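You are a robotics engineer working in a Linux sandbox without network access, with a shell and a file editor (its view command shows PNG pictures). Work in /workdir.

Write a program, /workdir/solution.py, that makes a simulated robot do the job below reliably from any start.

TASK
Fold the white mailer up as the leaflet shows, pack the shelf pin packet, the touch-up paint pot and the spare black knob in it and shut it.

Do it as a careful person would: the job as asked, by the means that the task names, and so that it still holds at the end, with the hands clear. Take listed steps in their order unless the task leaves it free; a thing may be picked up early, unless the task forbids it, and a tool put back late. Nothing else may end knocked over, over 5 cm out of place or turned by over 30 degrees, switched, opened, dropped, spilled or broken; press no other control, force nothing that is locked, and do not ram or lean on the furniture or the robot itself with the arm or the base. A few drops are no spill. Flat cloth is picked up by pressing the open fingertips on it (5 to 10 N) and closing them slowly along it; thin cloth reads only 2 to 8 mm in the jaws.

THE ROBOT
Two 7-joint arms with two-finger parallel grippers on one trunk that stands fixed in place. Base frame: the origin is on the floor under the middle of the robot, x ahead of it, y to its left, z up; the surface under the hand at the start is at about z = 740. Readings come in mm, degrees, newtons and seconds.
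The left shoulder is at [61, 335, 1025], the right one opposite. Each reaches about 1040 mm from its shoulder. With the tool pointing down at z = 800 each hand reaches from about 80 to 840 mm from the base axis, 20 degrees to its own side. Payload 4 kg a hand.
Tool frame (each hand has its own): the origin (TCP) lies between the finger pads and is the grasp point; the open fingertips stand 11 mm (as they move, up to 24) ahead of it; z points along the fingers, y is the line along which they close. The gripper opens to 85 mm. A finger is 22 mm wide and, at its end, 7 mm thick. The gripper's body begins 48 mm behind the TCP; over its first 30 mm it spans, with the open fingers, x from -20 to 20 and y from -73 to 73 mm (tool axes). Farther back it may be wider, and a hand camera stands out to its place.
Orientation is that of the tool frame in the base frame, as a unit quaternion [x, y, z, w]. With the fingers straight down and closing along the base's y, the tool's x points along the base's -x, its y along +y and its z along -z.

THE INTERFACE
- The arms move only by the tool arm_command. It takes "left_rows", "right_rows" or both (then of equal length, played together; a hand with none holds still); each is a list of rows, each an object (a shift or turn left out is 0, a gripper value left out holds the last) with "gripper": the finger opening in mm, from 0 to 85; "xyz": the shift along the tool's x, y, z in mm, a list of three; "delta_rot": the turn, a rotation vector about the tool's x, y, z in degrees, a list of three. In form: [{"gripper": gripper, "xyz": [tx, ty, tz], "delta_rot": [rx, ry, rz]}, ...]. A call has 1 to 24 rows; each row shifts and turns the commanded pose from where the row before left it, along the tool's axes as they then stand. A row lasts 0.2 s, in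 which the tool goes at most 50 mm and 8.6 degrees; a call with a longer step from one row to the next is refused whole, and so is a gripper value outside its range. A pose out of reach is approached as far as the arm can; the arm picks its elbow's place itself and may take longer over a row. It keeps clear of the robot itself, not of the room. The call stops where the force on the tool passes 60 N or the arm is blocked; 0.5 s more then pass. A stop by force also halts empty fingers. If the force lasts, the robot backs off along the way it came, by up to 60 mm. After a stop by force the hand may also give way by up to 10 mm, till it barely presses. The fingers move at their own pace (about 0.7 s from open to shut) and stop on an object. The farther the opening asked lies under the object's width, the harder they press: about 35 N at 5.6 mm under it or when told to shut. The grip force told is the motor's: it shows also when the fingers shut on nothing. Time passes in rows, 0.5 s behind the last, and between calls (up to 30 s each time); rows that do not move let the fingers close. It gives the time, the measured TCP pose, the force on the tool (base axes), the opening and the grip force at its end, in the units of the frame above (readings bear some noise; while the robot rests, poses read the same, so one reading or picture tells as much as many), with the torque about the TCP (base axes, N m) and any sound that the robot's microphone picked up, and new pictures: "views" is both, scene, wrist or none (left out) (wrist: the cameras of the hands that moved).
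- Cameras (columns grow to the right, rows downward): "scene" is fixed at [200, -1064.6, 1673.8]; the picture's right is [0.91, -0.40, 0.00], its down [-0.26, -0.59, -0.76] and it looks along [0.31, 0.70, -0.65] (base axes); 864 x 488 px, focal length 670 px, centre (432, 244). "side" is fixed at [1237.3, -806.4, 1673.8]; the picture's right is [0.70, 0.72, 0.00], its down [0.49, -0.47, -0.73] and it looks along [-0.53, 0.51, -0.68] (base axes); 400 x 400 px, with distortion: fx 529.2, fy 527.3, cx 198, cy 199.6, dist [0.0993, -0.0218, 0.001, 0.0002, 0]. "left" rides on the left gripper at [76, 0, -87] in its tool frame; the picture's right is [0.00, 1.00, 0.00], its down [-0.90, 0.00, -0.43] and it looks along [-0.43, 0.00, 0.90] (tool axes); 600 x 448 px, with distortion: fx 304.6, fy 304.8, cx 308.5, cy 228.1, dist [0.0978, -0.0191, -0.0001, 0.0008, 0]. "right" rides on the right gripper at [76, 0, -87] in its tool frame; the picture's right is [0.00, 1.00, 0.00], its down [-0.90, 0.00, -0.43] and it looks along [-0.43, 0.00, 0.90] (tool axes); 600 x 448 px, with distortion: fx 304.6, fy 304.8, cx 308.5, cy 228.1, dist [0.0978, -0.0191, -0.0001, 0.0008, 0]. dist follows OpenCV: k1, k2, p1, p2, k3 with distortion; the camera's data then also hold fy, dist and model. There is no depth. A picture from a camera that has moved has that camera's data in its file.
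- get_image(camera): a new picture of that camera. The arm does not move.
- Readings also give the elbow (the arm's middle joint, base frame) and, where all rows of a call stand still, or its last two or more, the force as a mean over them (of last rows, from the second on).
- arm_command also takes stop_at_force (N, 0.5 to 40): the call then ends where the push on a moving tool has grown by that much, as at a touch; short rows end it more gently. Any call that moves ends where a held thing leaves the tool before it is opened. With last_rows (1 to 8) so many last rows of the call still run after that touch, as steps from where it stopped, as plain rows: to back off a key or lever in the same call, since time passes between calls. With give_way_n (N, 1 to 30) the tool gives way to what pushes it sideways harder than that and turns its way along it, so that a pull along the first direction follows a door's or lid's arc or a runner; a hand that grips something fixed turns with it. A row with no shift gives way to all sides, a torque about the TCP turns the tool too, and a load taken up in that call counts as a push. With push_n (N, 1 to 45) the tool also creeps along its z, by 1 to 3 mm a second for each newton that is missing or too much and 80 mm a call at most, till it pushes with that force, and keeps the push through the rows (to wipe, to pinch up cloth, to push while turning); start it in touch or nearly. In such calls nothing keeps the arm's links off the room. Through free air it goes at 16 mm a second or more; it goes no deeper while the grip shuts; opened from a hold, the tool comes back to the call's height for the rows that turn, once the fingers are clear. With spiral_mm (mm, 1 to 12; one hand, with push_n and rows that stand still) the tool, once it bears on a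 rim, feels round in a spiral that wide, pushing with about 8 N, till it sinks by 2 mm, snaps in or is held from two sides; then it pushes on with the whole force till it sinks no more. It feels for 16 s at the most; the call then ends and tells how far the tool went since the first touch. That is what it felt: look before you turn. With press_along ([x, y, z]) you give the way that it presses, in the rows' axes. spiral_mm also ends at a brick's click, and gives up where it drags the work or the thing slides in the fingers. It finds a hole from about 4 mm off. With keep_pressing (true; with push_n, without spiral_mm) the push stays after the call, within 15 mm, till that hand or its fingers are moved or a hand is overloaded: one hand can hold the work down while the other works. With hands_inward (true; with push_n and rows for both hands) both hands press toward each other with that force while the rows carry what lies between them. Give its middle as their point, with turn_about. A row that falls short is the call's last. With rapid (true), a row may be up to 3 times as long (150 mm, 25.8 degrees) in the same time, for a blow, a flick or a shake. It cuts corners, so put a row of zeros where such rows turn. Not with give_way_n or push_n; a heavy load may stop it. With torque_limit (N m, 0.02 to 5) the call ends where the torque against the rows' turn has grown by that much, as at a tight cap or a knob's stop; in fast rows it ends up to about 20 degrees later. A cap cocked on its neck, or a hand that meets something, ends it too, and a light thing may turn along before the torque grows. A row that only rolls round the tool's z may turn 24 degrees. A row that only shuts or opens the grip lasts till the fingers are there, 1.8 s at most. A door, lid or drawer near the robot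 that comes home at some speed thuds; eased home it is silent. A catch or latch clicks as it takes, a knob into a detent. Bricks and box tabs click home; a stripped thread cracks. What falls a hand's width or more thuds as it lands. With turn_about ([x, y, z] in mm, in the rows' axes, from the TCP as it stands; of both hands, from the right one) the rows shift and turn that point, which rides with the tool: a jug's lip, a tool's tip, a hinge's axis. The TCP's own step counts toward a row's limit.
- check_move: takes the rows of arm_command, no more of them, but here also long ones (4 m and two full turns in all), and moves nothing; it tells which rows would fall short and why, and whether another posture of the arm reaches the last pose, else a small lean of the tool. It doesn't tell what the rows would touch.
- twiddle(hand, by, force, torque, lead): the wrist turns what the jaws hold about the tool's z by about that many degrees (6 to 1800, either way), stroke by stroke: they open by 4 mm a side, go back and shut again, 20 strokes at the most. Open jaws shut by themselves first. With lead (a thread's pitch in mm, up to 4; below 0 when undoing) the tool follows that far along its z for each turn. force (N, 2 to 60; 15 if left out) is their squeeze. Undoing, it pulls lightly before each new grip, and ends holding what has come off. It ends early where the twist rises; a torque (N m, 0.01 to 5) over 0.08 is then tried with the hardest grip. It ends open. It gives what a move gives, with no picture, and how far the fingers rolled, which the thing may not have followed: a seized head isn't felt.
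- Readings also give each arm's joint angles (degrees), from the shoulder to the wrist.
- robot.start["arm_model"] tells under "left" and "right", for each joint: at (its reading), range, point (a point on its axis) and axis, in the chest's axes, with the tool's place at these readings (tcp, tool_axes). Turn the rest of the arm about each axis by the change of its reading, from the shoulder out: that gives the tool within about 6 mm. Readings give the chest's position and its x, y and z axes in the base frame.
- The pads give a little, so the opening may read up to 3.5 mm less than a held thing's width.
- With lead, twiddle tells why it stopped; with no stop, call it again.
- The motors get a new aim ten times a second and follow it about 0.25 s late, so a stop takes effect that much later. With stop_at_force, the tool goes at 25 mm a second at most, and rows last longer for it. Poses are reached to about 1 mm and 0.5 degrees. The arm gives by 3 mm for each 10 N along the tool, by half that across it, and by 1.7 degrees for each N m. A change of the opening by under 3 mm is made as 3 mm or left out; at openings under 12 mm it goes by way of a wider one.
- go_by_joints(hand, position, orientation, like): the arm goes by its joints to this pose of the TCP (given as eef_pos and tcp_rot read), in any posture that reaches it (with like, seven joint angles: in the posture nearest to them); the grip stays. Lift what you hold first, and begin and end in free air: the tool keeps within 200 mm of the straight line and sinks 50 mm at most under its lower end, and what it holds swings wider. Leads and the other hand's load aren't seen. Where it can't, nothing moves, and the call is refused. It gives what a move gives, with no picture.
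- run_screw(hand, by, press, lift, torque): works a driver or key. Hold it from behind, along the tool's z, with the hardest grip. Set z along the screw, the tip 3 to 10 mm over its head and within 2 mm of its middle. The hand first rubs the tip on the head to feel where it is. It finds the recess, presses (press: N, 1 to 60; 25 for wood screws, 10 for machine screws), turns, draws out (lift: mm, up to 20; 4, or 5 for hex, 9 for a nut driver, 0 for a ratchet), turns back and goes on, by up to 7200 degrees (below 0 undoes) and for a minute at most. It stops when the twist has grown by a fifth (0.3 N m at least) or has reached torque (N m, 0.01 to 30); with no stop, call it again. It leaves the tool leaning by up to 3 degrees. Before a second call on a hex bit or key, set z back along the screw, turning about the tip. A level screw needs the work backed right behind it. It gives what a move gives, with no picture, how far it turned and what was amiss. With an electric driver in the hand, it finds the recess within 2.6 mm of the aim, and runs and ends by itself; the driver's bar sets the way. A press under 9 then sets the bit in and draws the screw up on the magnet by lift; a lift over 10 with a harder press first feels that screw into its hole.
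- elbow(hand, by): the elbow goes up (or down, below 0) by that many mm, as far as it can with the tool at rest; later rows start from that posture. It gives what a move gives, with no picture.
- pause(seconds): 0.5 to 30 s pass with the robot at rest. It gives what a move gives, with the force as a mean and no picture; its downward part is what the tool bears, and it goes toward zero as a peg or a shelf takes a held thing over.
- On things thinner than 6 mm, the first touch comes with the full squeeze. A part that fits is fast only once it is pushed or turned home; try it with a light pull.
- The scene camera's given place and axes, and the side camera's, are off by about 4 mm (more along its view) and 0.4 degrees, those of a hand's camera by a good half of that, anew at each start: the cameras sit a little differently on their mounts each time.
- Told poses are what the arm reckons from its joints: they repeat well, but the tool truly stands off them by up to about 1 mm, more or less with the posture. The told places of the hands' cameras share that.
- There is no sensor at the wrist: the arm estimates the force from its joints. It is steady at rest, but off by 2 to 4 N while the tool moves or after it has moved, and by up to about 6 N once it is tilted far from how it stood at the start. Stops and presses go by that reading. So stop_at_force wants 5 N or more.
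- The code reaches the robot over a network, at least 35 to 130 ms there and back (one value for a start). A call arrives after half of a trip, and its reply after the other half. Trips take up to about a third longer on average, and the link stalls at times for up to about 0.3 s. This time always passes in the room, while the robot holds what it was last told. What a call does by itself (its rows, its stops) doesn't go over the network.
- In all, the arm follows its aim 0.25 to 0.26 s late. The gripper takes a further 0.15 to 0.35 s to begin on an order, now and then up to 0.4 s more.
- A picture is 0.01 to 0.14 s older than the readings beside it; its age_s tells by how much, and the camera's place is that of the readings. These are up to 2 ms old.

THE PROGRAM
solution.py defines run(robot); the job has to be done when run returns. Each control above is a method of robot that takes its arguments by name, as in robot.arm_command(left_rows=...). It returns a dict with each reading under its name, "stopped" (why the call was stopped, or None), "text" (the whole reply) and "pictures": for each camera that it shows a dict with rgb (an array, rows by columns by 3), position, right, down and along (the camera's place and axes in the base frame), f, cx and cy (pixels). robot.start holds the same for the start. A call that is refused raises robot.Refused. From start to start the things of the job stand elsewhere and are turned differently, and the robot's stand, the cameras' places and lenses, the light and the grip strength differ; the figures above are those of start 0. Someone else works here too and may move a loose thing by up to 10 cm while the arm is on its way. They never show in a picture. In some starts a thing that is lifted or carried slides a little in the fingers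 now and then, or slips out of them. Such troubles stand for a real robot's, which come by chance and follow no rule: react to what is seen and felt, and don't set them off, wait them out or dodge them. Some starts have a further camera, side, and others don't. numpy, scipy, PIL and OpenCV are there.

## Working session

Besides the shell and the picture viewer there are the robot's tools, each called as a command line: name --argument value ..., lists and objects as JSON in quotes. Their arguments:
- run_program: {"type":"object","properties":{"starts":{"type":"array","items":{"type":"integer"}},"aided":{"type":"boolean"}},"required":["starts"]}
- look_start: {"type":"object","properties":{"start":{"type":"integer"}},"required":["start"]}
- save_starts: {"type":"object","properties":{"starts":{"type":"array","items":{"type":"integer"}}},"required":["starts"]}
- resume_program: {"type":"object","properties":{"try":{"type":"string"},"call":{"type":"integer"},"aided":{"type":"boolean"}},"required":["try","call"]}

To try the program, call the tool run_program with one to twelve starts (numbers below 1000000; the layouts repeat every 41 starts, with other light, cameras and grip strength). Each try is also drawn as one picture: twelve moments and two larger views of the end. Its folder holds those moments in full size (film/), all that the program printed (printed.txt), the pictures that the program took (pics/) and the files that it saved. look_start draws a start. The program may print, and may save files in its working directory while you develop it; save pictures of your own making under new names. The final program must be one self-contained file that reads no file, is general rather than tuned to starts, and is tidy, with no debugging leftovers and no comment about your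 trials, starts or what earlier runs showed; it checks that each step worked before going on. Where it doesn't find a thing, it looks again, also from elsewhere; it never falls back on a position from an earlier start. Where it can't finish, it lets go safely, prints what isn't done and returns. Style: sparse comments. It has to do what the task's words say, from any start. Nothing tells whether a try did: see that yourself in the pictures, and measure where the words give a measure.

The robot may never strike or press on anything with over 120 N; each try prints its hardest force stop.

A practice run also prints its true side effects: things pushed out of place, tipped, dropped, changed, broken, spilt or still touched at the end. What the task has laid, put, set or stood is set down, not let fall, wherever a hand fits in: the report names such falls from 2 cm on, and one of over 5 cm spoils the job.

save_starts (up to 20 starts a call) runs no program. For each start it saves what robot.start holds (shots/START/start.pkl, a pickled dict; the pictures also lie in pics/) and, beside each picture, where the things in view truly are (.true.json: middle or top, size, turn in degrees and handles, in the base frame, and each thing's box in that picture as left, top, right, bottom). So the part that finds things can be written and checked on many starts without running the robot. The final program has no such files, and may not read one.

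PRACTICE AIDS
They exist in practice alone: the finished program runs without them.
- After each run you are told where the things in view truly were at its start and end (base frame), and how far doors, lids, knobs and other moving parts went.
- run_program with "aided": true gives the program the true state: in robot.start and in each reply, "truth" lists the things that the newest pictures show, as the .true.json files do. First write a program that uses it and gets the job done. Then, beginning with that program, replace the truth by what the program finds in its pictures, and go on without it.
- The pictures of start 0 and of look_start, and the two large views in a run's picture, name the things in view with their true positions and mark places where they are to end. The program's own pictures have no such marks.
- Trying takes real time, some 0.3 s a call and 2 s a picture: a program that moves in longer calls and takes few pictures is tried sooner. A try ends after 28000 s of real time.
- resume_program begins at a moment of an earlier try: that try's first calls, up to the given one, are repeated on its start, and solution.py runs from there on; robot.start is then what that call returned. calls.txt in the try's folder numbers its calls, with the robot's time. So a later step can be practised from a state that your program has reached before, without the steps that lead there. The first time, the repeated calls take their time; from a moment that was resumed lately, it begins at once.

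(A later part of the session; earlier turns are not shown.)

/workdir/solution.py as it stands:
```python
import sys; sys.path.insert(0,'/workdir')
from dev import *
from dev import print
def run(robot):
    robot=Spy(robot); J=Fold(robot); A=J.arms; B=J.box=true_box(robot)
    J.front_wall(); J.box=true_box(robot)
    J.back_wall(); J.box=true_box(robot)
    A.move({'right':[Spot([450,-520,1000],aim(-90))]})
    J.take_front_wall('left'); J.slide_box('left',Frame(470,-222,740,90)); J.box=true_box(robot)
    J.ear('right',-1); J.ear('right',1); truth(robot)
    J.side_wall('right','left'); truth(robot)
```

```bash
cd /workdir; ./L | cut -c1-190; ./P -c 7 -s 0.8 -b 280,40,640,440 '*scene'
```

```text
#2  box [562.0, -134.0, 741.0] -174.0  
   note #11 ['stopped in row 3 (right hand): the held thing left the tool; the commanded pose is now the measured one']
    front l [ 28.9 -24.1  27.2] F[ 0.1 -4.6  6.1] w2 j[ 16  54 -27  88  -8  22  62] r [-31.7  10.    6.8] F[ 2.1  0.1 14.7] w0 j[ -1  54 -10  84 -25  46 -71]
#19  box [563.0, -137.0, 741.0] -173.0  fw=142 Lfe=-16 Rfe=-16
   note #21 ['stopped in row 3 (right hand): the held thing left the tool; the commanded pose is now the measured one']
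#24  box [563.0, -137.0, 742.0] -173.0  fw=84 Lfe=-5 Rfe=-5
    back l [141.    1.4   3.7] F[ 3.8 -2.4 17.9] w5 j[91 59 32 89 21 31 -9] r [49.8  0.  42.1] F[0.1 2.8 2.3] w0 j[ -8  46 -13 100 -35  42 -58]
#41  box [569.0, -132.0, 741.0] -173.0  bw=142 fw=84 lid=5 Rbe=-13 Rfe=-5
#47  box [569.0, -132.0, 742.0] -173.0  bw=83 fw=84 Rfe=-5
#55  box [470.0, -221.0, 742.0] 90.0  bw=75 fw=90 Lfe=-5 Rfe=-5
    ear l [ 41.  -56.4  32.8] F[-0.7 -0.8  0.3] w3 j[  6  72 -63  79  52  35  22] r [-58.4 -33.4  19. ] F[-3.1 -1.  -2.4] w4 j[-39  51 -22 115 -54  32 -35]
#61  box [470.0, -221.0, 742.0] 90.0  bw=75 fw=90 Lfe=160 Rfe=-5
    ear l [ 41.  -56.   32.7] F[-0.7 -0.3 -0.1] w3 j[  6  72 -63  79  52  35  23] r [-55.8  35.1  18.9] F[-1.  -0.8 -2.7] w4 j[-27  53 -12 100 -27  58 -31]
#69  box [469.0, -221.0, 742.0] 90.0  bw=72 fw=90 Lbe=152 Lfe=94 Rfe=-5
#73  box [470.0, -221.0, 741.0] 90.0  bw=72 fw=90 Lbe=90 Rfe=-5
   lag #79 right [1.4 0.9 2.8] [ -6  35 -10 112   1  33  -3]
    120 l [ 42.5 -56.4  32.8] F[-1.1 -1.9  0.2] w3 j[  6  72 -62  79  52  34  23] r [-71.5  -1.4  37.1] F[-0.1  0.1  3.1] w52 j[ -6  35 -10 112   1  33  -3]
#81  box [470.0, -220.0, 742.0] 90.0  bw=72 fw=90 Lbe=95 Lfe=94 Liw=79 Low=90 Lwt=45 Rfe=-5
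    44 l [ 41.9 -56.3  32.7] F[-3.7 -1.1  1.6] w3 j[  6  72 -62  79  52  34  23] r [-70.3  -0.7  30.9] F[ 0.8 -0.8  3.1] w44 j[  1  35  -5 112   4  32  -9]
#84  box [470.0, -220.0, 742.0] 90.0  bw=72 fw=90 Lbe=89 Lfe=94 Liw=92 Low=88 Lwt=42 Rfe=-5
   note #85 ['stopped in row 3 (right hand): the held thing left the tool; the commanded pose is now the measured one']
    36 l [ 41.2 -56.5  32.8] F[-2.1 -0.3  0.3] w3 j[  6  72 -62  79  52  34  23] r [-72.1  -1.4  27.7] F[ 3.3  0.2 10.2] w37 j[  1  36  -5 112   5  32  -9]
#88  box [470.0, -221.0, 742.0] 90.0  bw=73 fw=90 Lbe=89 Lfe=94 Liw=105 Low=89 Lwt=36 Rfe=-5
    28 l [ 41.1 -56.5  32.7] F[-4.5  1.   3. ] w3 j[  6  72 -62  79  52  34  23] r [-73.8  -1.5  26.4] F[ 7.4  2.1 19. ] w33 j[  1  36  -5 112   5  31  -9]
#91  box [470.0, -221.0, 742.0] 90.0  bw=74 fw=90 Lbe=89 Lfe=94 Liw=112 Low=89 Lwt=34 Rfe=-5
    20 l [ 40.8 -56.3  32.7] F[-4.7  0.7  0. ] w3 j[  6  72 -62  79  52  34  23] r [-76.7  -1.6  23.6] F[10.7  0.4 15.4] w27 j[  1  36  -5 112   5  31  -8]
#94  box [470.0, -222.0, 741.0] 90.0  bw=75 fw=90 Lbe=89 Lfe=94 Liw=115 Low=90 Lwt=38 Rfe=-5
    shut l [ 40.2 -56.   32.8] F[-4.9 -0.2  1.1] w3 j[  6  72 -62  79  52  34  23] r [-81.4  -1.8  20.2] F[ 6.7 -0.3 10.5] w19 j[  1  37  -4 113   5  31  -8]
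#97  box [470.0, -222.0, 742.0] 90.0  bw=76 fw=90 Lbe=90 Lfe=91 Liw=122 Low=90 Lwt=47 Rfe=-5
#101  box [471.0, -219.0, 742.0] 90.0  bw=76 fw=90 Lbe=87 Liw=69 Lwt=30 Rfe=-5
/workdir/runs/027_start2 17 (2016, 960)
```

View /workdir/tmp/m.png

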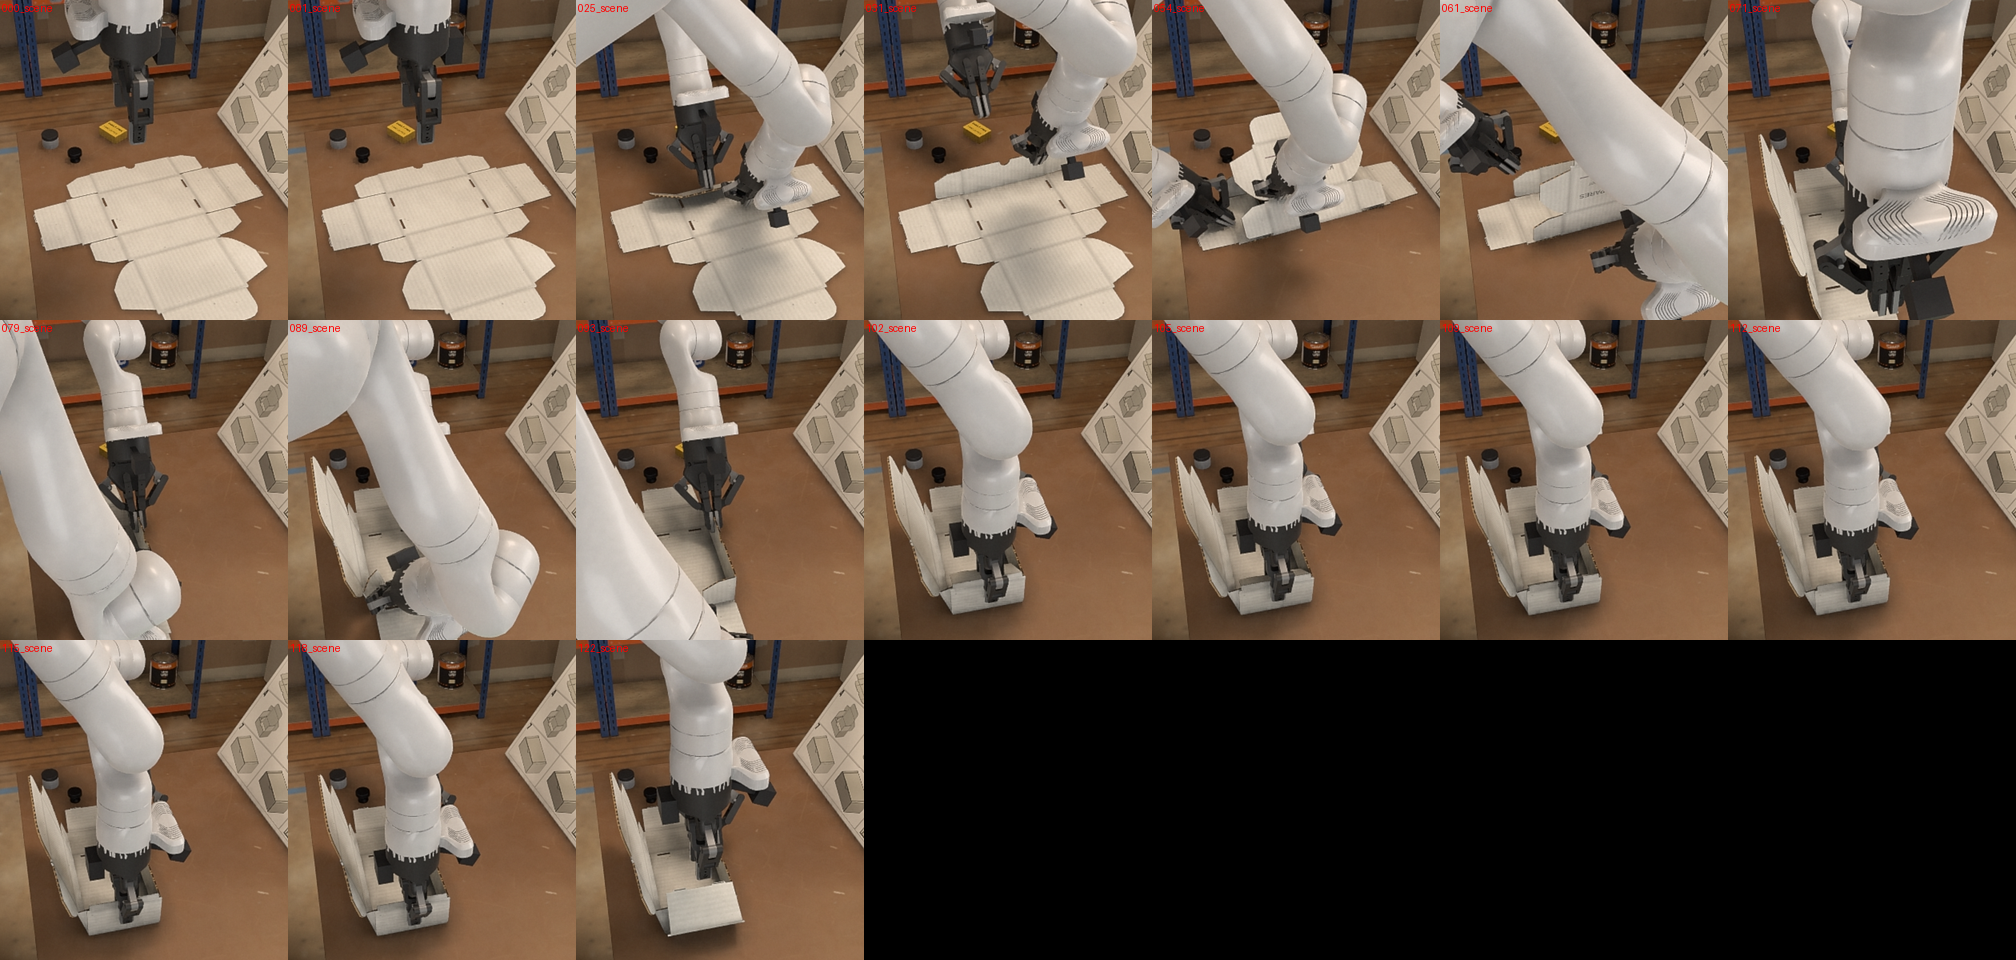

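```bash
cd /workdir; ls; wc -l src/*.py dev.py solution.py; cat src/a_geom.py src/b_arms.py
```

```text
L
P
__pycache__
dev.py
g.py
geo.py
kin.py
lib.py
maps.py
mont.py
pics
rect.py
runs
shots
solution.py
src
start0
tab.py
tab2.py
tmp
   86 src/a_geom.py
   94 src/b_arms.py
  174 src/e_fold.py
   50 dev.py
   11 solution.py
  415 total
import math
import re

import cv2
import numpy as np
from scipy import ndimage, optimize
from scipy.spatial.transform import Rotation

HANDS = ('left', 'right')
UP = np.array([0.0, 0.0, 1.0])


class Failed(Exception):
    pass


def vec(*a):
    return np.array(a, float)


def sind(a):
    return np.sin(np.radians(a))


def cosd(a):
    return np.cos(np.radians(a))


def wrap(a):
    return (a + 180) % 360 - 180


def turn(axis, degrees):
    return Rotation.from_rotvec(np.radians(degrees) * np.asarray(axis, float)).as_matrix()


def heading(a):
    return vec(cosd(a), sind(a), 0)


def aim(camera, toward=0, lean=0):
    """Hand attitude: the bearing of its camera, and a lean of its body toward a bearing."""
    return vec(camera, -lean * sind(toward), lean * cosd(toward))


def matrix(att):
    upright = np.column_stack([heading(att[0]), heading(att[0] - 90), -UP])
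    return turn([att[1], att[2], 0], 1) @ upright


def attitude(R):
    axis = np.cross(UP, -R[:, 2])
    size = np.linalg.norm(axis)
    tilt = axis / max(size, 1e-9) * math.degrees(math.atan2(size, -R[2, 2]))
    x = turn(tilt, -1) @ R[:, 0]
    return vec(math.degrees(math.atan2(x[1], x[0])), tilt[0], tilt[1])


TCP = vec(0, 0, 0)
TIP = vec(0, 0, 24)


class Spot:
    """A point of the hand (tool frame) at a place, with an attitude and an opening."""

    def __init__(self, at, att, point=TIP, grip=None):
        self.at, self.att = np.asarray(at, float), np.asarray(att, float)
        self.point, self.grip = np.asarray(point, float), grip


class Frame:
    """An upright frame on the table."""

    def __init__(self, x, y, z, yaw):
        self.origin, self.yaw = vec(x, y, z), yaw
        self.axes = turn(UP, yaw)

    def out(self, p):
        return np.asarray(p, float) @ self.axes.T + self.origin

    def into(self, p):
        return (np.asarray(p, float) - self.origin) @ self.axes

    def spot(self, at, att, point=TIP, grip=None):
        tilt = self.axes[:2, :2] @ att[1:]
        return Spot(self.out(at), vec(att[0] + self.yaw, *tilt), point, grip)


SIDE = {'left': 1, 'right': -1}


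def unwound(hand, att):
    """The same attitude with its roll inside the range of that wrist."""
    least = 135 * SIDE[hand]
    return vec((att[0] - least) % 360 + least, att[1], att[2])


class Arms:
    """Turns spots into rows and keeps track of what each hand was told."""

    def __init__(self, robot):
        self.robot, self.now = robot, robot.start
        self.pos, self.att = {}, {}
        for hand in HANDS:
            self.adopt(hand)

    def measured(self, hand):
        return np.array(self.now[hand + '_eef_pos']), Rotation.from_quat(self.now[hand + '_tcp_rot']).as_matrix()

    def adopt(self, hand):
        self.pos[hand], R = self.measured(hand)
        self.att[hand] = unwound(hand, attitude(R))

    def told(self, hand, point=TIP):
        return self.pos[hand] + matrix(self.att[hand]) @ point

    def where(self, hand, point=TIP):
        p, R = self.measured(hand)
        return p + R @ point

    def force(self, hand):
        return np.array(self.now[hand + '_force'])

    def width(self, hand):
        return self.now[hand + '_gripper_width']

    def shifted(self, hand, by, grip=None):
        return Spot(self.pos[hand] + by, self.att[hand], TCP, grip)

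    def path(self, hand, spots, step, swing):
        p, att, poses = self.pos[hand], self.att[hand], []
        for s in spots:
            a0, a1, p0 = att, unwound(hand, s.att), p + matrix(att) @ s.point
            angle = abs(a1[0] - a0[0]) + np.linalg.norm(a1[1:] - a0[1:])
            way = np.linalg.norm(s.at - p0) + np.radians(angle) * np.linalg.norm(s.point)
            n = max(1, math.ceil(way / step - 1e-6), math.ceil(angle / swing - 1e-6))
            for t in np.arange(1, n + 1) / n:
                att = a0 + t * (a1 - a0)
                p = p0 + t * (s.at - p0) - matrix(att) @ s.point
                poses.append((p, att, s.grip))
        return poses

    def rows(self, hand, poses):
        p, R, rows = self.pos[hand], matrix(self.att[hand]), []
        for q, att, grip in poses:
            Q = matrix(att)
            rows.append({'xyz': (R.T @ (q - p)).tolist(),
                         'delta_rot': np.degrees(Rotation.from_matrix(R.T @ Q).as_rotvec()).tolist()})
            if grip is not None:
                rows[-1]['gripper'] = float(grip)
            p, R = q, Q
        return rows

    def move(self, ways, step=40, swing=8, carrying=False, **options):
        """ways: spots by hand. Returns False where the move was stopped or fell short."""
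        paths = {h: self.path(h, spots, step, swing) for h, spots in ways.items()}
        while any(paths.values()):
            n = min(24, max(map(len, paths.values())))
            parts = {h: (p + p[-1:] * n)[:n] for h, p in paths.items() if p}
            before = {h: (self.pos[h], self.att[h], None) for h in HANDS}
            self.now = self.robot.arm_command(**{h + '_rows': self.rows(h, p) for h, p in parts.items()}, **options)
            stopped = self.now['stopped']
            if stopped or 'reach' in self.now['text']:
                for h in HANDS if stopped else parts:
                    self.adopt(h)
                row = re.search(r'row (\d+)', self.now['text'])
                if carrying or not row or 'left the tool' not in self.now['text']:
                    return False
                # A card that was only being pushed counted as held: go on, with the other hand's press restored.
                for h in HANDS:
                    rest = paths[h][min(int(row[1]), len(paths[h])) - 1:] if paths.get(h) else [before[h]]
                    paths[h] = self.path(h, [Spot(rest[0][0], rest[0][1], TCP, rest[0][2])], 6, 4) + rest[1:]
                continue
            for h, part in parts.items():
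                self.pos[h], self.att[h] = part[-1][:2]
                paths[h] = paths[h][n:]
        return True

    def wait(self, seconds):
        self.now = self.robot.pause(seconds=seconds)
```

```bash
cd /workdir; cat src/e_fold.py; cat dev.py; cat solution.py; cat P L
```

```text
def sole(att):
    """How far the lowest corner of the shut fingertips lies under their middle."""
    R = matrix(att)
    return 11 * abs(R[2, 0]) + 9.5 * abs(R[2, 1])


def fingertip(opening):
    """How far the fingertips stand ahead of the TCP."""
    return math.sqrt(57.5 ** 2 - (opening / 2 - 5.7) ** 2) - 33


def turned(att, *turns):
    R = matrix(att)
    for axis, degrees in turns:
        R = turn(axis, degrees) @ R
    return attitude(R)


SHUT = 4
EX, EY = vec(1, 0, 0), vec(0, 1, 0)


class Fold:
    def __init__(self, robot):
        self.robot, self.arms = robot, Arms(robot)
        self.box = None

    def go(self, hand, *spots, **options):
        return self.arms.move({hand: list(spots)}, **options)

    def lift(self, hand, by=50):
        self.go(hand, self.arms.shifted(hand, UP * 15), step=5)
        self.go(hand, self.arms.shifted(hand, UP * by))

    def hold_down(self, hand, x, y, att, deep=9):
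        S, z = self.box.spot, 3 + sole(att)
        self.go(hand, S([x, y, z + 70], att, grip=SHUT), S([x, y, z + 20], att))
        self.go(hand, S([x, y, z - deep], att), step=6)

    def scoop(self, hand, x, edge):
        """One finger lifts the edge by friction, the other steps under it. The camera faces the lid."""
        S, out = self.box.spot, np.sign(edge)
        first, second = vec(-11 * out, 23.75, 22.5), vec(-11 * out, -23.75, 22.5)

        def att(yaw, roll, lean):
            return turned(aim(90 - out * yaw), (EY, -roll), (EX, -out * lean))

        def at(outward, z, dx=23.75):
            return [x + dx, edge + out * outward, z]

        level = att(5, 0, 0)
        self.go(hand, S(at(10, 80), level, first, 40), S(at(10, 12), level, first))
        self.go(hand, S(at(10, -1.5), level, first), S(at(-6, -1.5), level, first), S(at(-7, 15), level, first),
                S(at(-8, 32), level, first), S(at(-8, 32), att(5, 12, 0), first), S(at(-7, 32), att(5, 12, 45), first),
                S(at(-5, 32), att(-8, 12, 45), first), S(at(-14, 18, -23.75), att(-8, 0, 45), second),
                S(at(-14, 18, -23.75), att(0, 0, 45), second), step=4, swing=5)
        self.go(hand, *[S(at(-14, 18, 0), att(0, 0, 45), vec(-11 * out, 0, 24), SHUT)] * 4)

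    def wall_spot(self, out, x, angle, radius, lean):
        """The fingertip's upper edge on the outer face of the front (-1) or back (1) wall."""
        return self.box.spot([x, out * (56.5 + radius * cosd(angle) + 1.5 * sind(angle)),
                              1.5 + radius * sind(angle) - 1.5 * cosd(angle)],
                             aim(90, 90 * out, lean), vec(-11 * out, 0, 24))

    def wall_grip(self, side, box=None, back=0, roll=0, grip=None):
        """Hand astride the front wall, leaning to its own side; roll raises the other side of the blank."""
        rolled, pivot = turn(EY, side * roll), vec(side * 150, 0, 0)
        att = turned(aim(90 + 90 * side, 90 - 90 * side, 35), (EY, side * roll))
        at = vec(side * (42 + back * sind(35)), -56.5, 32.5 + back * cosd(35))
        return (box or self.box).spot(pivot + rolled @ (at - pivot), att, TIP, grip)

    def ear_spot(self, side, end, angle, clear=0):
        """Fingertip on the outer face of an ear folded by angle."""
        along = vec(side * cosd(angle), -end * sind(angle), 0)
        normal = vec(side * sind(angle), end * cosd(angle), 0)
        bearing = 90 - 90 * side + side * end * np.interp(angle, [30, 150], [20, -20])
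        att = aim(bearing, bearing, 42)
        R = matrix(att)
        reach = 11 * abs(R[:, 0] @ normal) + 9.5 * abs(R[:, 1] @ normal)
        return self.box.spot(vec(side * 85, end * 58, 19) + 34 * along + (1.5 + reach + clear) * normal, att, grip=SHUT)

    def roll_spot(self, side, at, lean, grip=SHUT):
        """The tip of the inner finger at (outward, height), the fingers closing across the side wall."""
        point = vec(0, side * (grip / 2 + 3.75), fingertip(grip))
        return self.box.spot([side * at[0], 0, at[1]], aim(270, 90 - 90 * side, lean), point, grip)

    def push_wall(self, hand, out, x, angles, radius, leans, step=10):
        leans = np.interp(angles, [90, 140], leans)
        return self.go(hand, *[self.wall_spot(out, x, a, radius, l) for a, l in zip(angles, leans)], step=step)

    def front_wall(self):
        S = self.box.spot
        self.arms.move({'left': [S([30, -135, 150], aim(90), grip=40)], 'right': [S([30, 170, 150], aim(90), grip=SHUT)]})
        self.hold_down('right', 30, 170, aim(90))
        self.scoop('left', 30, -114.8)
        self.lift('right')
        self.hold_down('right', -30, 10, aim(90, 90, 25), 11)
        self.push_wall('left', -1, 30, np.linspace(25, 151, 17), 49, (45, 30))
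        self.arms.wait(9)
        self.note('front')
        self.push_wall('left', -1, 30, np.linspace(142, 55, 9), 49, (45, 30), step=15)
        self.arms.move({h: [self.arms.shifted(h, UP * 15), self.arms.shifted(h, UP * 110)] for h in HANDS}, step=15)

    def back_wall(self):
        S, aside = self.box.spot, aim(90, 0, 38)
        self.arms.move({'right': [S([20, 290, 120], aim(90), grip=40)]})
        self.hold_down('left', 20, -15, aside, 13)
        self.scoop('right', 20, 278)
        self.lift('left', 20)
        self.hold_down('left', 140, 0, aside, 15)
        self.push_wall('right', 1, 20, np.linspace(10, 100, 19), 205, (45, 45), step=20)
        self.push_wall('right', 1, 20, np.linspace(95, 68, 6), 205, (52, 52), step=20)
        self.push_wall('right', 1, 50, np.linspace(68, 148, 12), 80, (52, 32), step=14)
        self.arms.wait(9)
        self.note('back')
        self.push_wall('right', 1, 50, np.linspace(140, 60, 9), 80, (52, 32), step=20)
        self.go('right', self.wall_spot(1, 50, 40, 170, 40))
        self.lift('left', 120)

    def take_front_wall(self, hand):
        side = SIDE[hand]
        self.go(hand, self.wall_grip(side, back=130, grip=30), self.wall_grip(side, back=40))
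        self.go(hand, self.wall_grip(side), step=10)
        self.go(hand, self.wall_grip(side, grip=0))

    def slide_box(self, hand, to):
        side, z = SIDE[hand], to.origin[2] + 1.5
        swing = wrap(to.yaw - self.box.yaw)
        way = [self.wall_grip(side, Frame(*to.origin[:2], z, self.box.yaw + swing * t)) for t in np.linspace(0, 1, 10)]
        self.go(hand, *way, self.wall_grip(side, to), step=20, swing=5, carrying=True)
        self.box = to

    def ear(self, hand, end):
        side = SIDE[hand]
        outward = self.box.axes @ vec(side, 0, 0)
        start = self.ear_spot(side, end, -10, 30)
        self.go(hand, Spot(start.at + 50 * outward + 100 * UP, start.att, grip=SHUT), Spot(start.at + 20 * outward, start.att))
        self.go(hand, self.ear_spot(side, end, -10, 15),
                *[self.ear_spot(side, end, a) for a in np.linspace(0, 165 if end > 0 else 160, 13)], step=10)
        self.arms.wait(7)
        self.note('ear')
        self.go(hand, *[self.ear_spot(side, end, a) for a in np.linspace(145, 70, 6)], step=12)
        self.go(hand, self.arms.shifted(hand, 80 * outward + 60 * UP))

    def side_wall(self, hand, holder):
        side = SIDE[hand]

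        def at(place, lean, grip=SHUT):
            return self.roll_spot(side, place, lean, grip)

        def rising(a, grip):
            return at([88.3 + 106 * cosd(a) + 6 * sind(a), 1.5 + 106 * sind(a) - 6 * cosd(a)], 45, grip)

        def rolling(a, grip):
            return at([85 - 45 * sind(a) + 6 * cosd(a), 60 + 45 * cosd(a) + 3 * sind(a)],
                      np.interp(a, [20, 110], [45, 5]), grip)

        self.arms.move({hand: [at([245, 110], 45)], holder: [self.wall_grip(-side, roll=r) for r in (2, 4, 6, 8)]})
        self.go(hand, at([240, 22], 45))
        self.go(hand, at([192, 22], 45), step=10)
        self.go(holder, self.wall_grip(-side), step=5, swing=2)
        self.go(hand, *[rising(a, SHUT) for a in range(20, 61, 8)], *[rising(60, 52)] * 3,
                *[rising(a, 52) for a in range(68, 101, 8)], *[rolling(a, 52) for a in range(30, 121, 10)], step=10)
        self.note('120')
        for grip, z in ((44, 29), (36, 23), (28, 18), (20, 16)):
            self.go(hand, Spot(self.arms.pos[hand], self.arms.att[hand], TCP, grip),
                    self.box.spot([side * (93 - grip / 2), 0, z], aim(270)), step=5)
            self.note(grip)
        self.go(hand, self.box.spot([side * 85, 0, 16], aim(270), grip=0))
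        self.note('shut')
        self.go(hand, self.box.spot([side * 85, 0, 16], aim(270), grip=30))
        self.go(hand, self.arms.shifted(hand, UP * 120))
import glob
for f in sorted(glob.glob('/workdir/src/[a-z]_*.py')): exec(compile(open(f).read(),f,'exec'),globals())
np.set_printoptions(suppress=True,linewidth=200,precision=1)
_log=[]
def print(*a):
    if not _log: _log.append(open('log.txt','w'))
    _log[0].write(' '.join(str(x) for x in a)+'\n'); _log[0].flush()
SKIP=('time:','left_','right_','chest ','left joints','right joints','stops so far','truth')
class Spy:
    def __init__(s,r): s._r=r; s.start=r.start; s.Refused=r.Refused; s.n=0
    def __getattr__(s,k):
        f=getattr(s._r,k)
        def g(*a,**kw):
            r=f(*a,**kw); s.n+=1
            if k not in('get_image','check_move'):
                ex=[l[:130] for l in r['text'].split('\n') if l and not l.startswith(SKIP)]
                if ex and not (kw.get('stop_at_force') and r['stopped']): print('   note #%d'%s.n,ex)
            return r
        return g
SHORT={'right':'R','left':'L','front':'f','back':'b','ear':'e','outer':'o','inner':'i','wall':'w','top':'t','lid':'lid','wing':'wing','tuck':'tuck','flap':''}
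def truth(robot,cams=('scene','side'),tag='',quiet=False):
    T={}
    for c in cams:
        try: r=robot.get_image(camera=c)
        except robot.Refused: continue
        t=r.get('truth'); t=t['things'] if isinstance(t,dict) else t
        for x in t or []: T[x['name']]=x
    m=T.get('white mailer',{})
    if not quiet: print('#%d'%robot.n,tag,'box',m.get('centre'),m.get('yaw'),m.get('tilt') or '',' '.join(f"{''.join(SHORT[w] for w in n.split()[2:])}={t['now']:.0f}" for n,t in sorted(T.items()) if 'now' in t and abs(t['now'])>1.5))
    return T
def true_box(robot,**kw):
    m=truth(robot,**kw)['white mailer']
    return Frame(m['centre'][0],m['centre'][1],740,m['yaw'])
def show(A,B,tag='',point=TIP,j=False):
    print('   ',tag,*[f"{h[0]} {B.into(A.where(h,point))} F{A.force(h)@B.axes} w{A.width(h):.0f}"+(f" j{np.round(A.now[h+'_joint angles']).astype(int)}" if j else '') for h in HANDS])
_move=Arms.move
def _m(self,ways,*a,**k):
    r=_move(self,ways,*a,**k)
    for h in ways:
        e=self.where(h)-self.told(h)
        if np.linalg.norm(e)>2.5 and np.linalg.norm(self.force(h))<4: print('   lag #%d'%self.robot.n,h,e,np.round(self.now[h+'_joint angles']).astype(int))
    return r
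Arms.move=_m
def low(att):
    R=matrix(att); return 11*abs(R[2,0])+7.5*abs(R[2,1])
NOTES=set()
def _note(self,tag):
    if NOTES and not (tag in NOTES or 'all' in NOTES): return
    show(self.arms,self.box,str(tag),j=1); truth(self.robot)
Fold.note=_note
import sys; sys.path.insert(0,'/workdir')
from dev import *
from dev import print
def run(robot):
    robot=Spy(robot); J=Fold(robot); A=J.arms; B=J.box=true_box(robot)
    J.front_wall(); J.box=true_box(robot)
    J.back_wall(); J.box=true_box(robot)
    A.move({'right':[Spot([450,-520,1000],aim(-90))]})
    J.take_front_wall('left'); J.slide_box('left',Frame(470,-222,740,90)); J.box=true_box(robot)
    J.ear('right',-1); J.ear('right',1); truth(robot)
    J.side_wall('right','left'); truth(robot)
#!/usr/bin/env python
import sys,glob,os
sys.path.insert(0,'/workdir')
from PIL import Image,ImageDraw
# P [-r n] [-c cols] [-s scale] pattern|indices
a=sys.argv[1:]; r=1; cols=3; sc=0.6; crop=None
while a and a[0].startswith('-') and a[0][1].isalpha():
    if a[0]=='-r': r=int(a[1])
    if a[0]=='-c': cols=int(a[1])
    if a[0]=='-s': sc=float(a[1])
    if a[0]=='-b': crop=tuple(map(int,a[1].split(',')))
    a=a[2:]
d=sorted(glob.glob('/workdir/runs/*'))[-r]
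fs=[]
for p in a: fs+=sorted(glob.glob(f'{d}/pics/{p}.png'))
ims=[Image.open(f).convert('RGB') for f in fs]
if crop: ims=[i.crop(crop) for i in ims]
ims=[i.resize((int(i.width*sc),int(i.height*sc)),Image.LANCZOS) for i in ims]
w=max(i.width for i in ims);h=max(i.height for i in ims)
M=Image.new('RGB',(w*min(cols,len(ims)),h*((len(ims)+cols-1)//cols)))
for k,(i,f) in enumerate(zip(ims,fs)):
    ImageDraw.Draw(i).text((2,2),os.path.basename(f)[:-4],fill=(255,0,0)); M.paste(i,(k%cols*w,k//cols*h))
M.save('/workdir/tmp/m.png'); print(d,len(ims),M.size)
#!/bin/bash
cat $(ls -d /workdir/runs/* | tail -${1:-1} | head -1)/log.txt
```

View /workdir/start0/pics/000_scene.png

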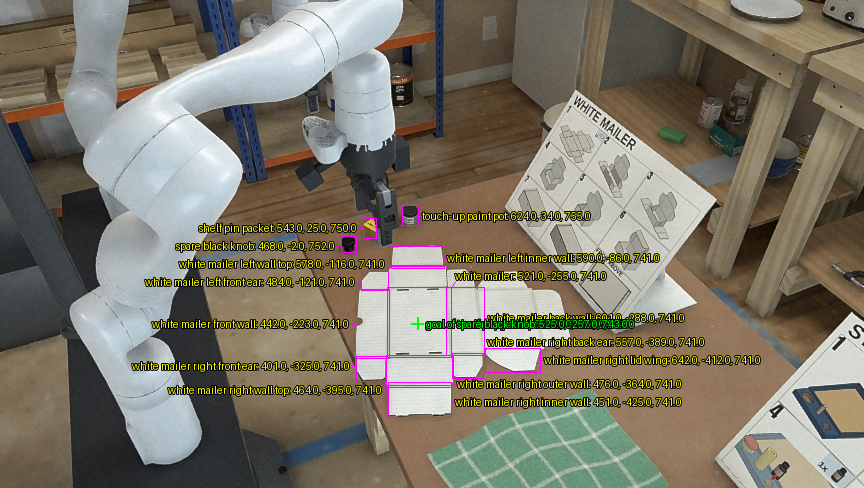

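```bash
cd /workdir; ./L; ls runs/027_start2 runs/027_start2/film; ls runs/027_start2/pics | tail -20; cat runs/027_start2/calls.txt | tail -50
```

```text
#2  box [562.0, -134.0, 741.0] -174.0  
   note #11 ['stopped in row 3 (right hand): the held thing left the tool; the commanded pose is now the measured one']
    front l [ 28.9 -24.1  27.2] F[ 0.1 -4.6  6.1] w2 j[ 16  54 -27  88  -8  22  62] r [-31.7  10.    6.8] F[ 2.1  0.1 14.7] w0 j[ -1  54 -10  84 -25  46 -71]
#19  box [563.0, -137.0, 741.0] -173.0  fw=142 Lfe=-16 Rfe=-16
   note #21 ['stopped in row 3 (right hand): the held thing left the tool; the commanded pose is now the measured one']
#24  box [563.0, -137.0, 742.0] -173.0  fw=84 Lfe=-5 Rfe=-5
    back l [141.    1.4   3.7] F[ 3.8 -2.4 17.9] w5 j[91 59 32 89 21 31 -9] r [49.8  0.  42.1] F[0.1 2.8 2.3] w0 j[ -8  46 -13 100 -35  42 -58]
#41  box [569.0, -132.0, 741.0] -173.0  bw=142 fw=84 lid=5 Rbe=-13 Rfe=-5
#47  box [569.0, -132.0, 742.0] -173.0  bw=83 fw=84 Rfe=-5
#55  box [470.0, -221.0, 742.0] 90.0  bw=75 fw=90 Lfe=-5 Rfe=-5
    ear l [ 41.  -56.4  32.8] F[-0.7 -0.8  0.3] w3 j[  6  72 -63  79  52  35  22] r [-58.4 -33.4  19. ] F[-3.1 -1.  -2.4] w4 j[-39  51 -22 115 -54  32 -35]
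#61  box [470.0, -221.0, 742.0] 90.0  bw=75 fw=90 Lfe=160 Rfe=-5
    ear l [ 41.  -56.   32.7] F[-0.7 -0.3 -0.1] w3 j[  6  72 -63  79  52  35  23] r [-55.8  35.1  18.9] F[-1.  -0.8 -2.7] w4 j[-27  53 -12 100 -27  58 -31]
#69  box [469.0, -221.0, 742.0] 90.0  bw=72 fw=90 Lbe=152 Lfe=94 Rfe=-5
#73  box [470.0, -221.0, 741.0] 90.0  bw=72 fw=90 Lbe=90 Rfe=-5
   lag #79 right [1.4 0.9 2.8] [ -6  35 -10 112   1  33  -3]
    120 l [ 42.5 -56.4  32.8] F[-1.1 -1.9  0.2] w3 j[  6  72 -62  79  52  34  23] r [-71.5  -1.4  37.1] F[-0.1  0.1  3.1] w52 j[ -6  35 -10 112   1  33  -3]
#81  box [470.0, -220.0, 742.0] 90.0  bw=72 fw=90 Lbe=95 Lfe=94 Liw=79 Low=90 Lwt=45 Rfe=-5
    44 l [ 41.9 -56.3  32.7] F[-3.7 -1.1  1.6] w3 j[  6  72 -62  79  52  34  23] r [-70.3  -0.7  30.9] F[ 0.8 -0.8  3.1] w44 j[  1  35  -5 112   4  32  -9]
#84  box [470.0, -220.0, 742.0] 90.0  bw=72 fw=90 Lbe=89 Lfe=94 Liw=92 Low=88 Lwt=42 Rfe=-5
   note #85 ['stopped in row 3 (right hand): the held thing left the tool; the commanded pose is now the measured one']
    36 l [ 41.2 -56.5  32.8] F[-2.1 -0.3  0.3] w3 j[  6  72 -62  79  52  34  23] r [-72.1  -1.4  27.7] F[ 3.3  0.2 10.2] w37 j[  1  36  -5 112   5  32  -9]
#88  box [470.0, -221.0, 742.0] 90.0  bw=73 fw=90 Lbe=89 Lfe=94 Liw=105 Low=89 Lwt=36 Rfe=-5
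    28 l [ 41.1 -56.5  32.7] F[-4.5  1.   3. ] w3 j[  6  72 -62  79  52  34  23] r [-73.8  -1.5  26.4] F[ 7.4  2.1 19. ] w33 j[  1  36  -5 112   5  31  -9]
#91  box [470.0, -221.0, 742.0] 90.0  bw=74 fw=90 Lbe=89 Lfe=94 Liw=112 Low=89 Lwt=34 Rfe=-5
    20 l [ 40.8 -56.3  32.7] F[-4.7  0.7  0. ] w3 j[  6  72 -62  79  52  34  23] r [-76.7  -1.6  23.6] F[10.7  0.4 15.4] w27 j[  1  36  -5 112   5  31  -8]
#94  box [470.0, -222.0, 741.0] 90.0  bw=75 fw=90 Lbe=89 Lfe=94 Liw=115 Low=90 Lwt=38 Rfe=-5
    shut l [ 40.2 -56.   32.8] F[-4.9 -0.2  1.1] w3 j[  6  72 -62  79  52  34  23] r [-81.4  -1.8  20.2] F[ 6.7 -0.3 10.5] w19 j[  1  37  -4 113   5  31  -8]
#97  box [470.0, -222.0, 742.0] 90.0  bw=76 fw=90 Lbe=90 Lfe=91 Liw=122 Low=90 Lwt=47 Rfe=-5
#101  box [471.0, -219.0, 742.0] 90.0  bw=76 fw=90 Lbe=87 Liw=69 Lwt=30 Rfe=-5
runs/027_start2:
calls.txt
film
film.png
log.txt
pics
printed.txt
solution.py

runs/027_start2/film:
00_0s.png
01_18s.png
02_35s.png
03_50s.png
04_70s.png
05_96s.png
06_108s.png
07_138s.png
08_160s.png
09_183s.png
10_190s.png
11_197s.png
109_scene.json
109_scene.png
110_side.json
110_side.png
112_scene.json
112_scene.png
113_side.json
113_side.png
115_scene.json
115_scene.png
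116_side.json
116_side.png
118_scene.json
118_scene.png
119_side.json
119_side.png
122_scene.json
122_scene.png
123_side.json
123_side.png
52 116.5 s arm_command
53 121.1 s arm_command
54 121.2 s get_image
55 121.4 s get_image
56 124.2 s arm_command
57 129.6 s arm_command
58 130.8 s arm_command
59 138.4 s pause
60 138.7 s get_image
61 138.9 s get_image
62 141.7 s arm_command
63 143.1 s arm_command
64 145.7 s arm_command
65 151.1 s arm_command
66 152.3 s arm_command
67 159.9 s pause
68 160.0 s get_image
69 160.1 s get_image
70 163.1 s arm_command
71 164.5 s arm_command
72 164.6 s get_image
73 164.7 s get_image
74 168.1 s arm_command
75 169.3 s arm_command
76 170.9 s arm_command
77 172.3 s arm_command
78 177.7 s arm_command
79 182.8 s arm_command
80 182.9 s get_image
81 183.0 s get_image
82 184.5 s arm_command
83 184.6 s get_image
84 184.7 s get_image
85 187.0 s arm_command
86 188.1 s arm_command
87 188.2 s get_image
88 188.3 s get_image
89 190.0 s arm_command
90 190.1 s get_image
91 190.2 s get_image
92 192.1 s arm_command
93 192.2 s get_image
94 192.3 s get_image
95 193.9 s arm_command
96 194.0 s get_image
97 194.1 s get_image
98 195.8 s arm_command
99 197.0 s arm_command
100 197.2 s get_image
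101 197.3 s get_image
```

```bash
cd /workdir; ls runs/027_start2/pics | grep png | tr '\n' ' '; ./P -c 3 -s 1.0 '08[0-9]_side' '09[0-9]_side' '1[0-2][0-9]_side'
```

```text
000_left.png 000_right.png 000_scene.png 000_side.png 001_scene.png 002_side.png 025_scene.png 026_side.png 031_scene.png 032_side.png 054_scene.png 055_side.png 061_scene.png 062_side.png 071_scene.png 072_side.png 079_scene.png 080_side.png 089_scene.png 090_side.png 093_scene.png 094_side.png 102_scene.png 103_side.png 105_scene.png 106_side.png 109_scene.png 110_side.png 112_scene.png 113_side.png 115_scene.png 116_side.png 118_scene.png 119_side.png 122_scene.png 123_side.png /workdir/runs/027_start2 10 (1200, 1600)
```

```bash
cd /workdir; ./P -c 3 -s 2.0 -b 100,100,300,300 '09[0-9]_side' '1[0-2][0-9]_side'
```

```text
/workdir/runs/027_start2 9 (1200, 1200)
```

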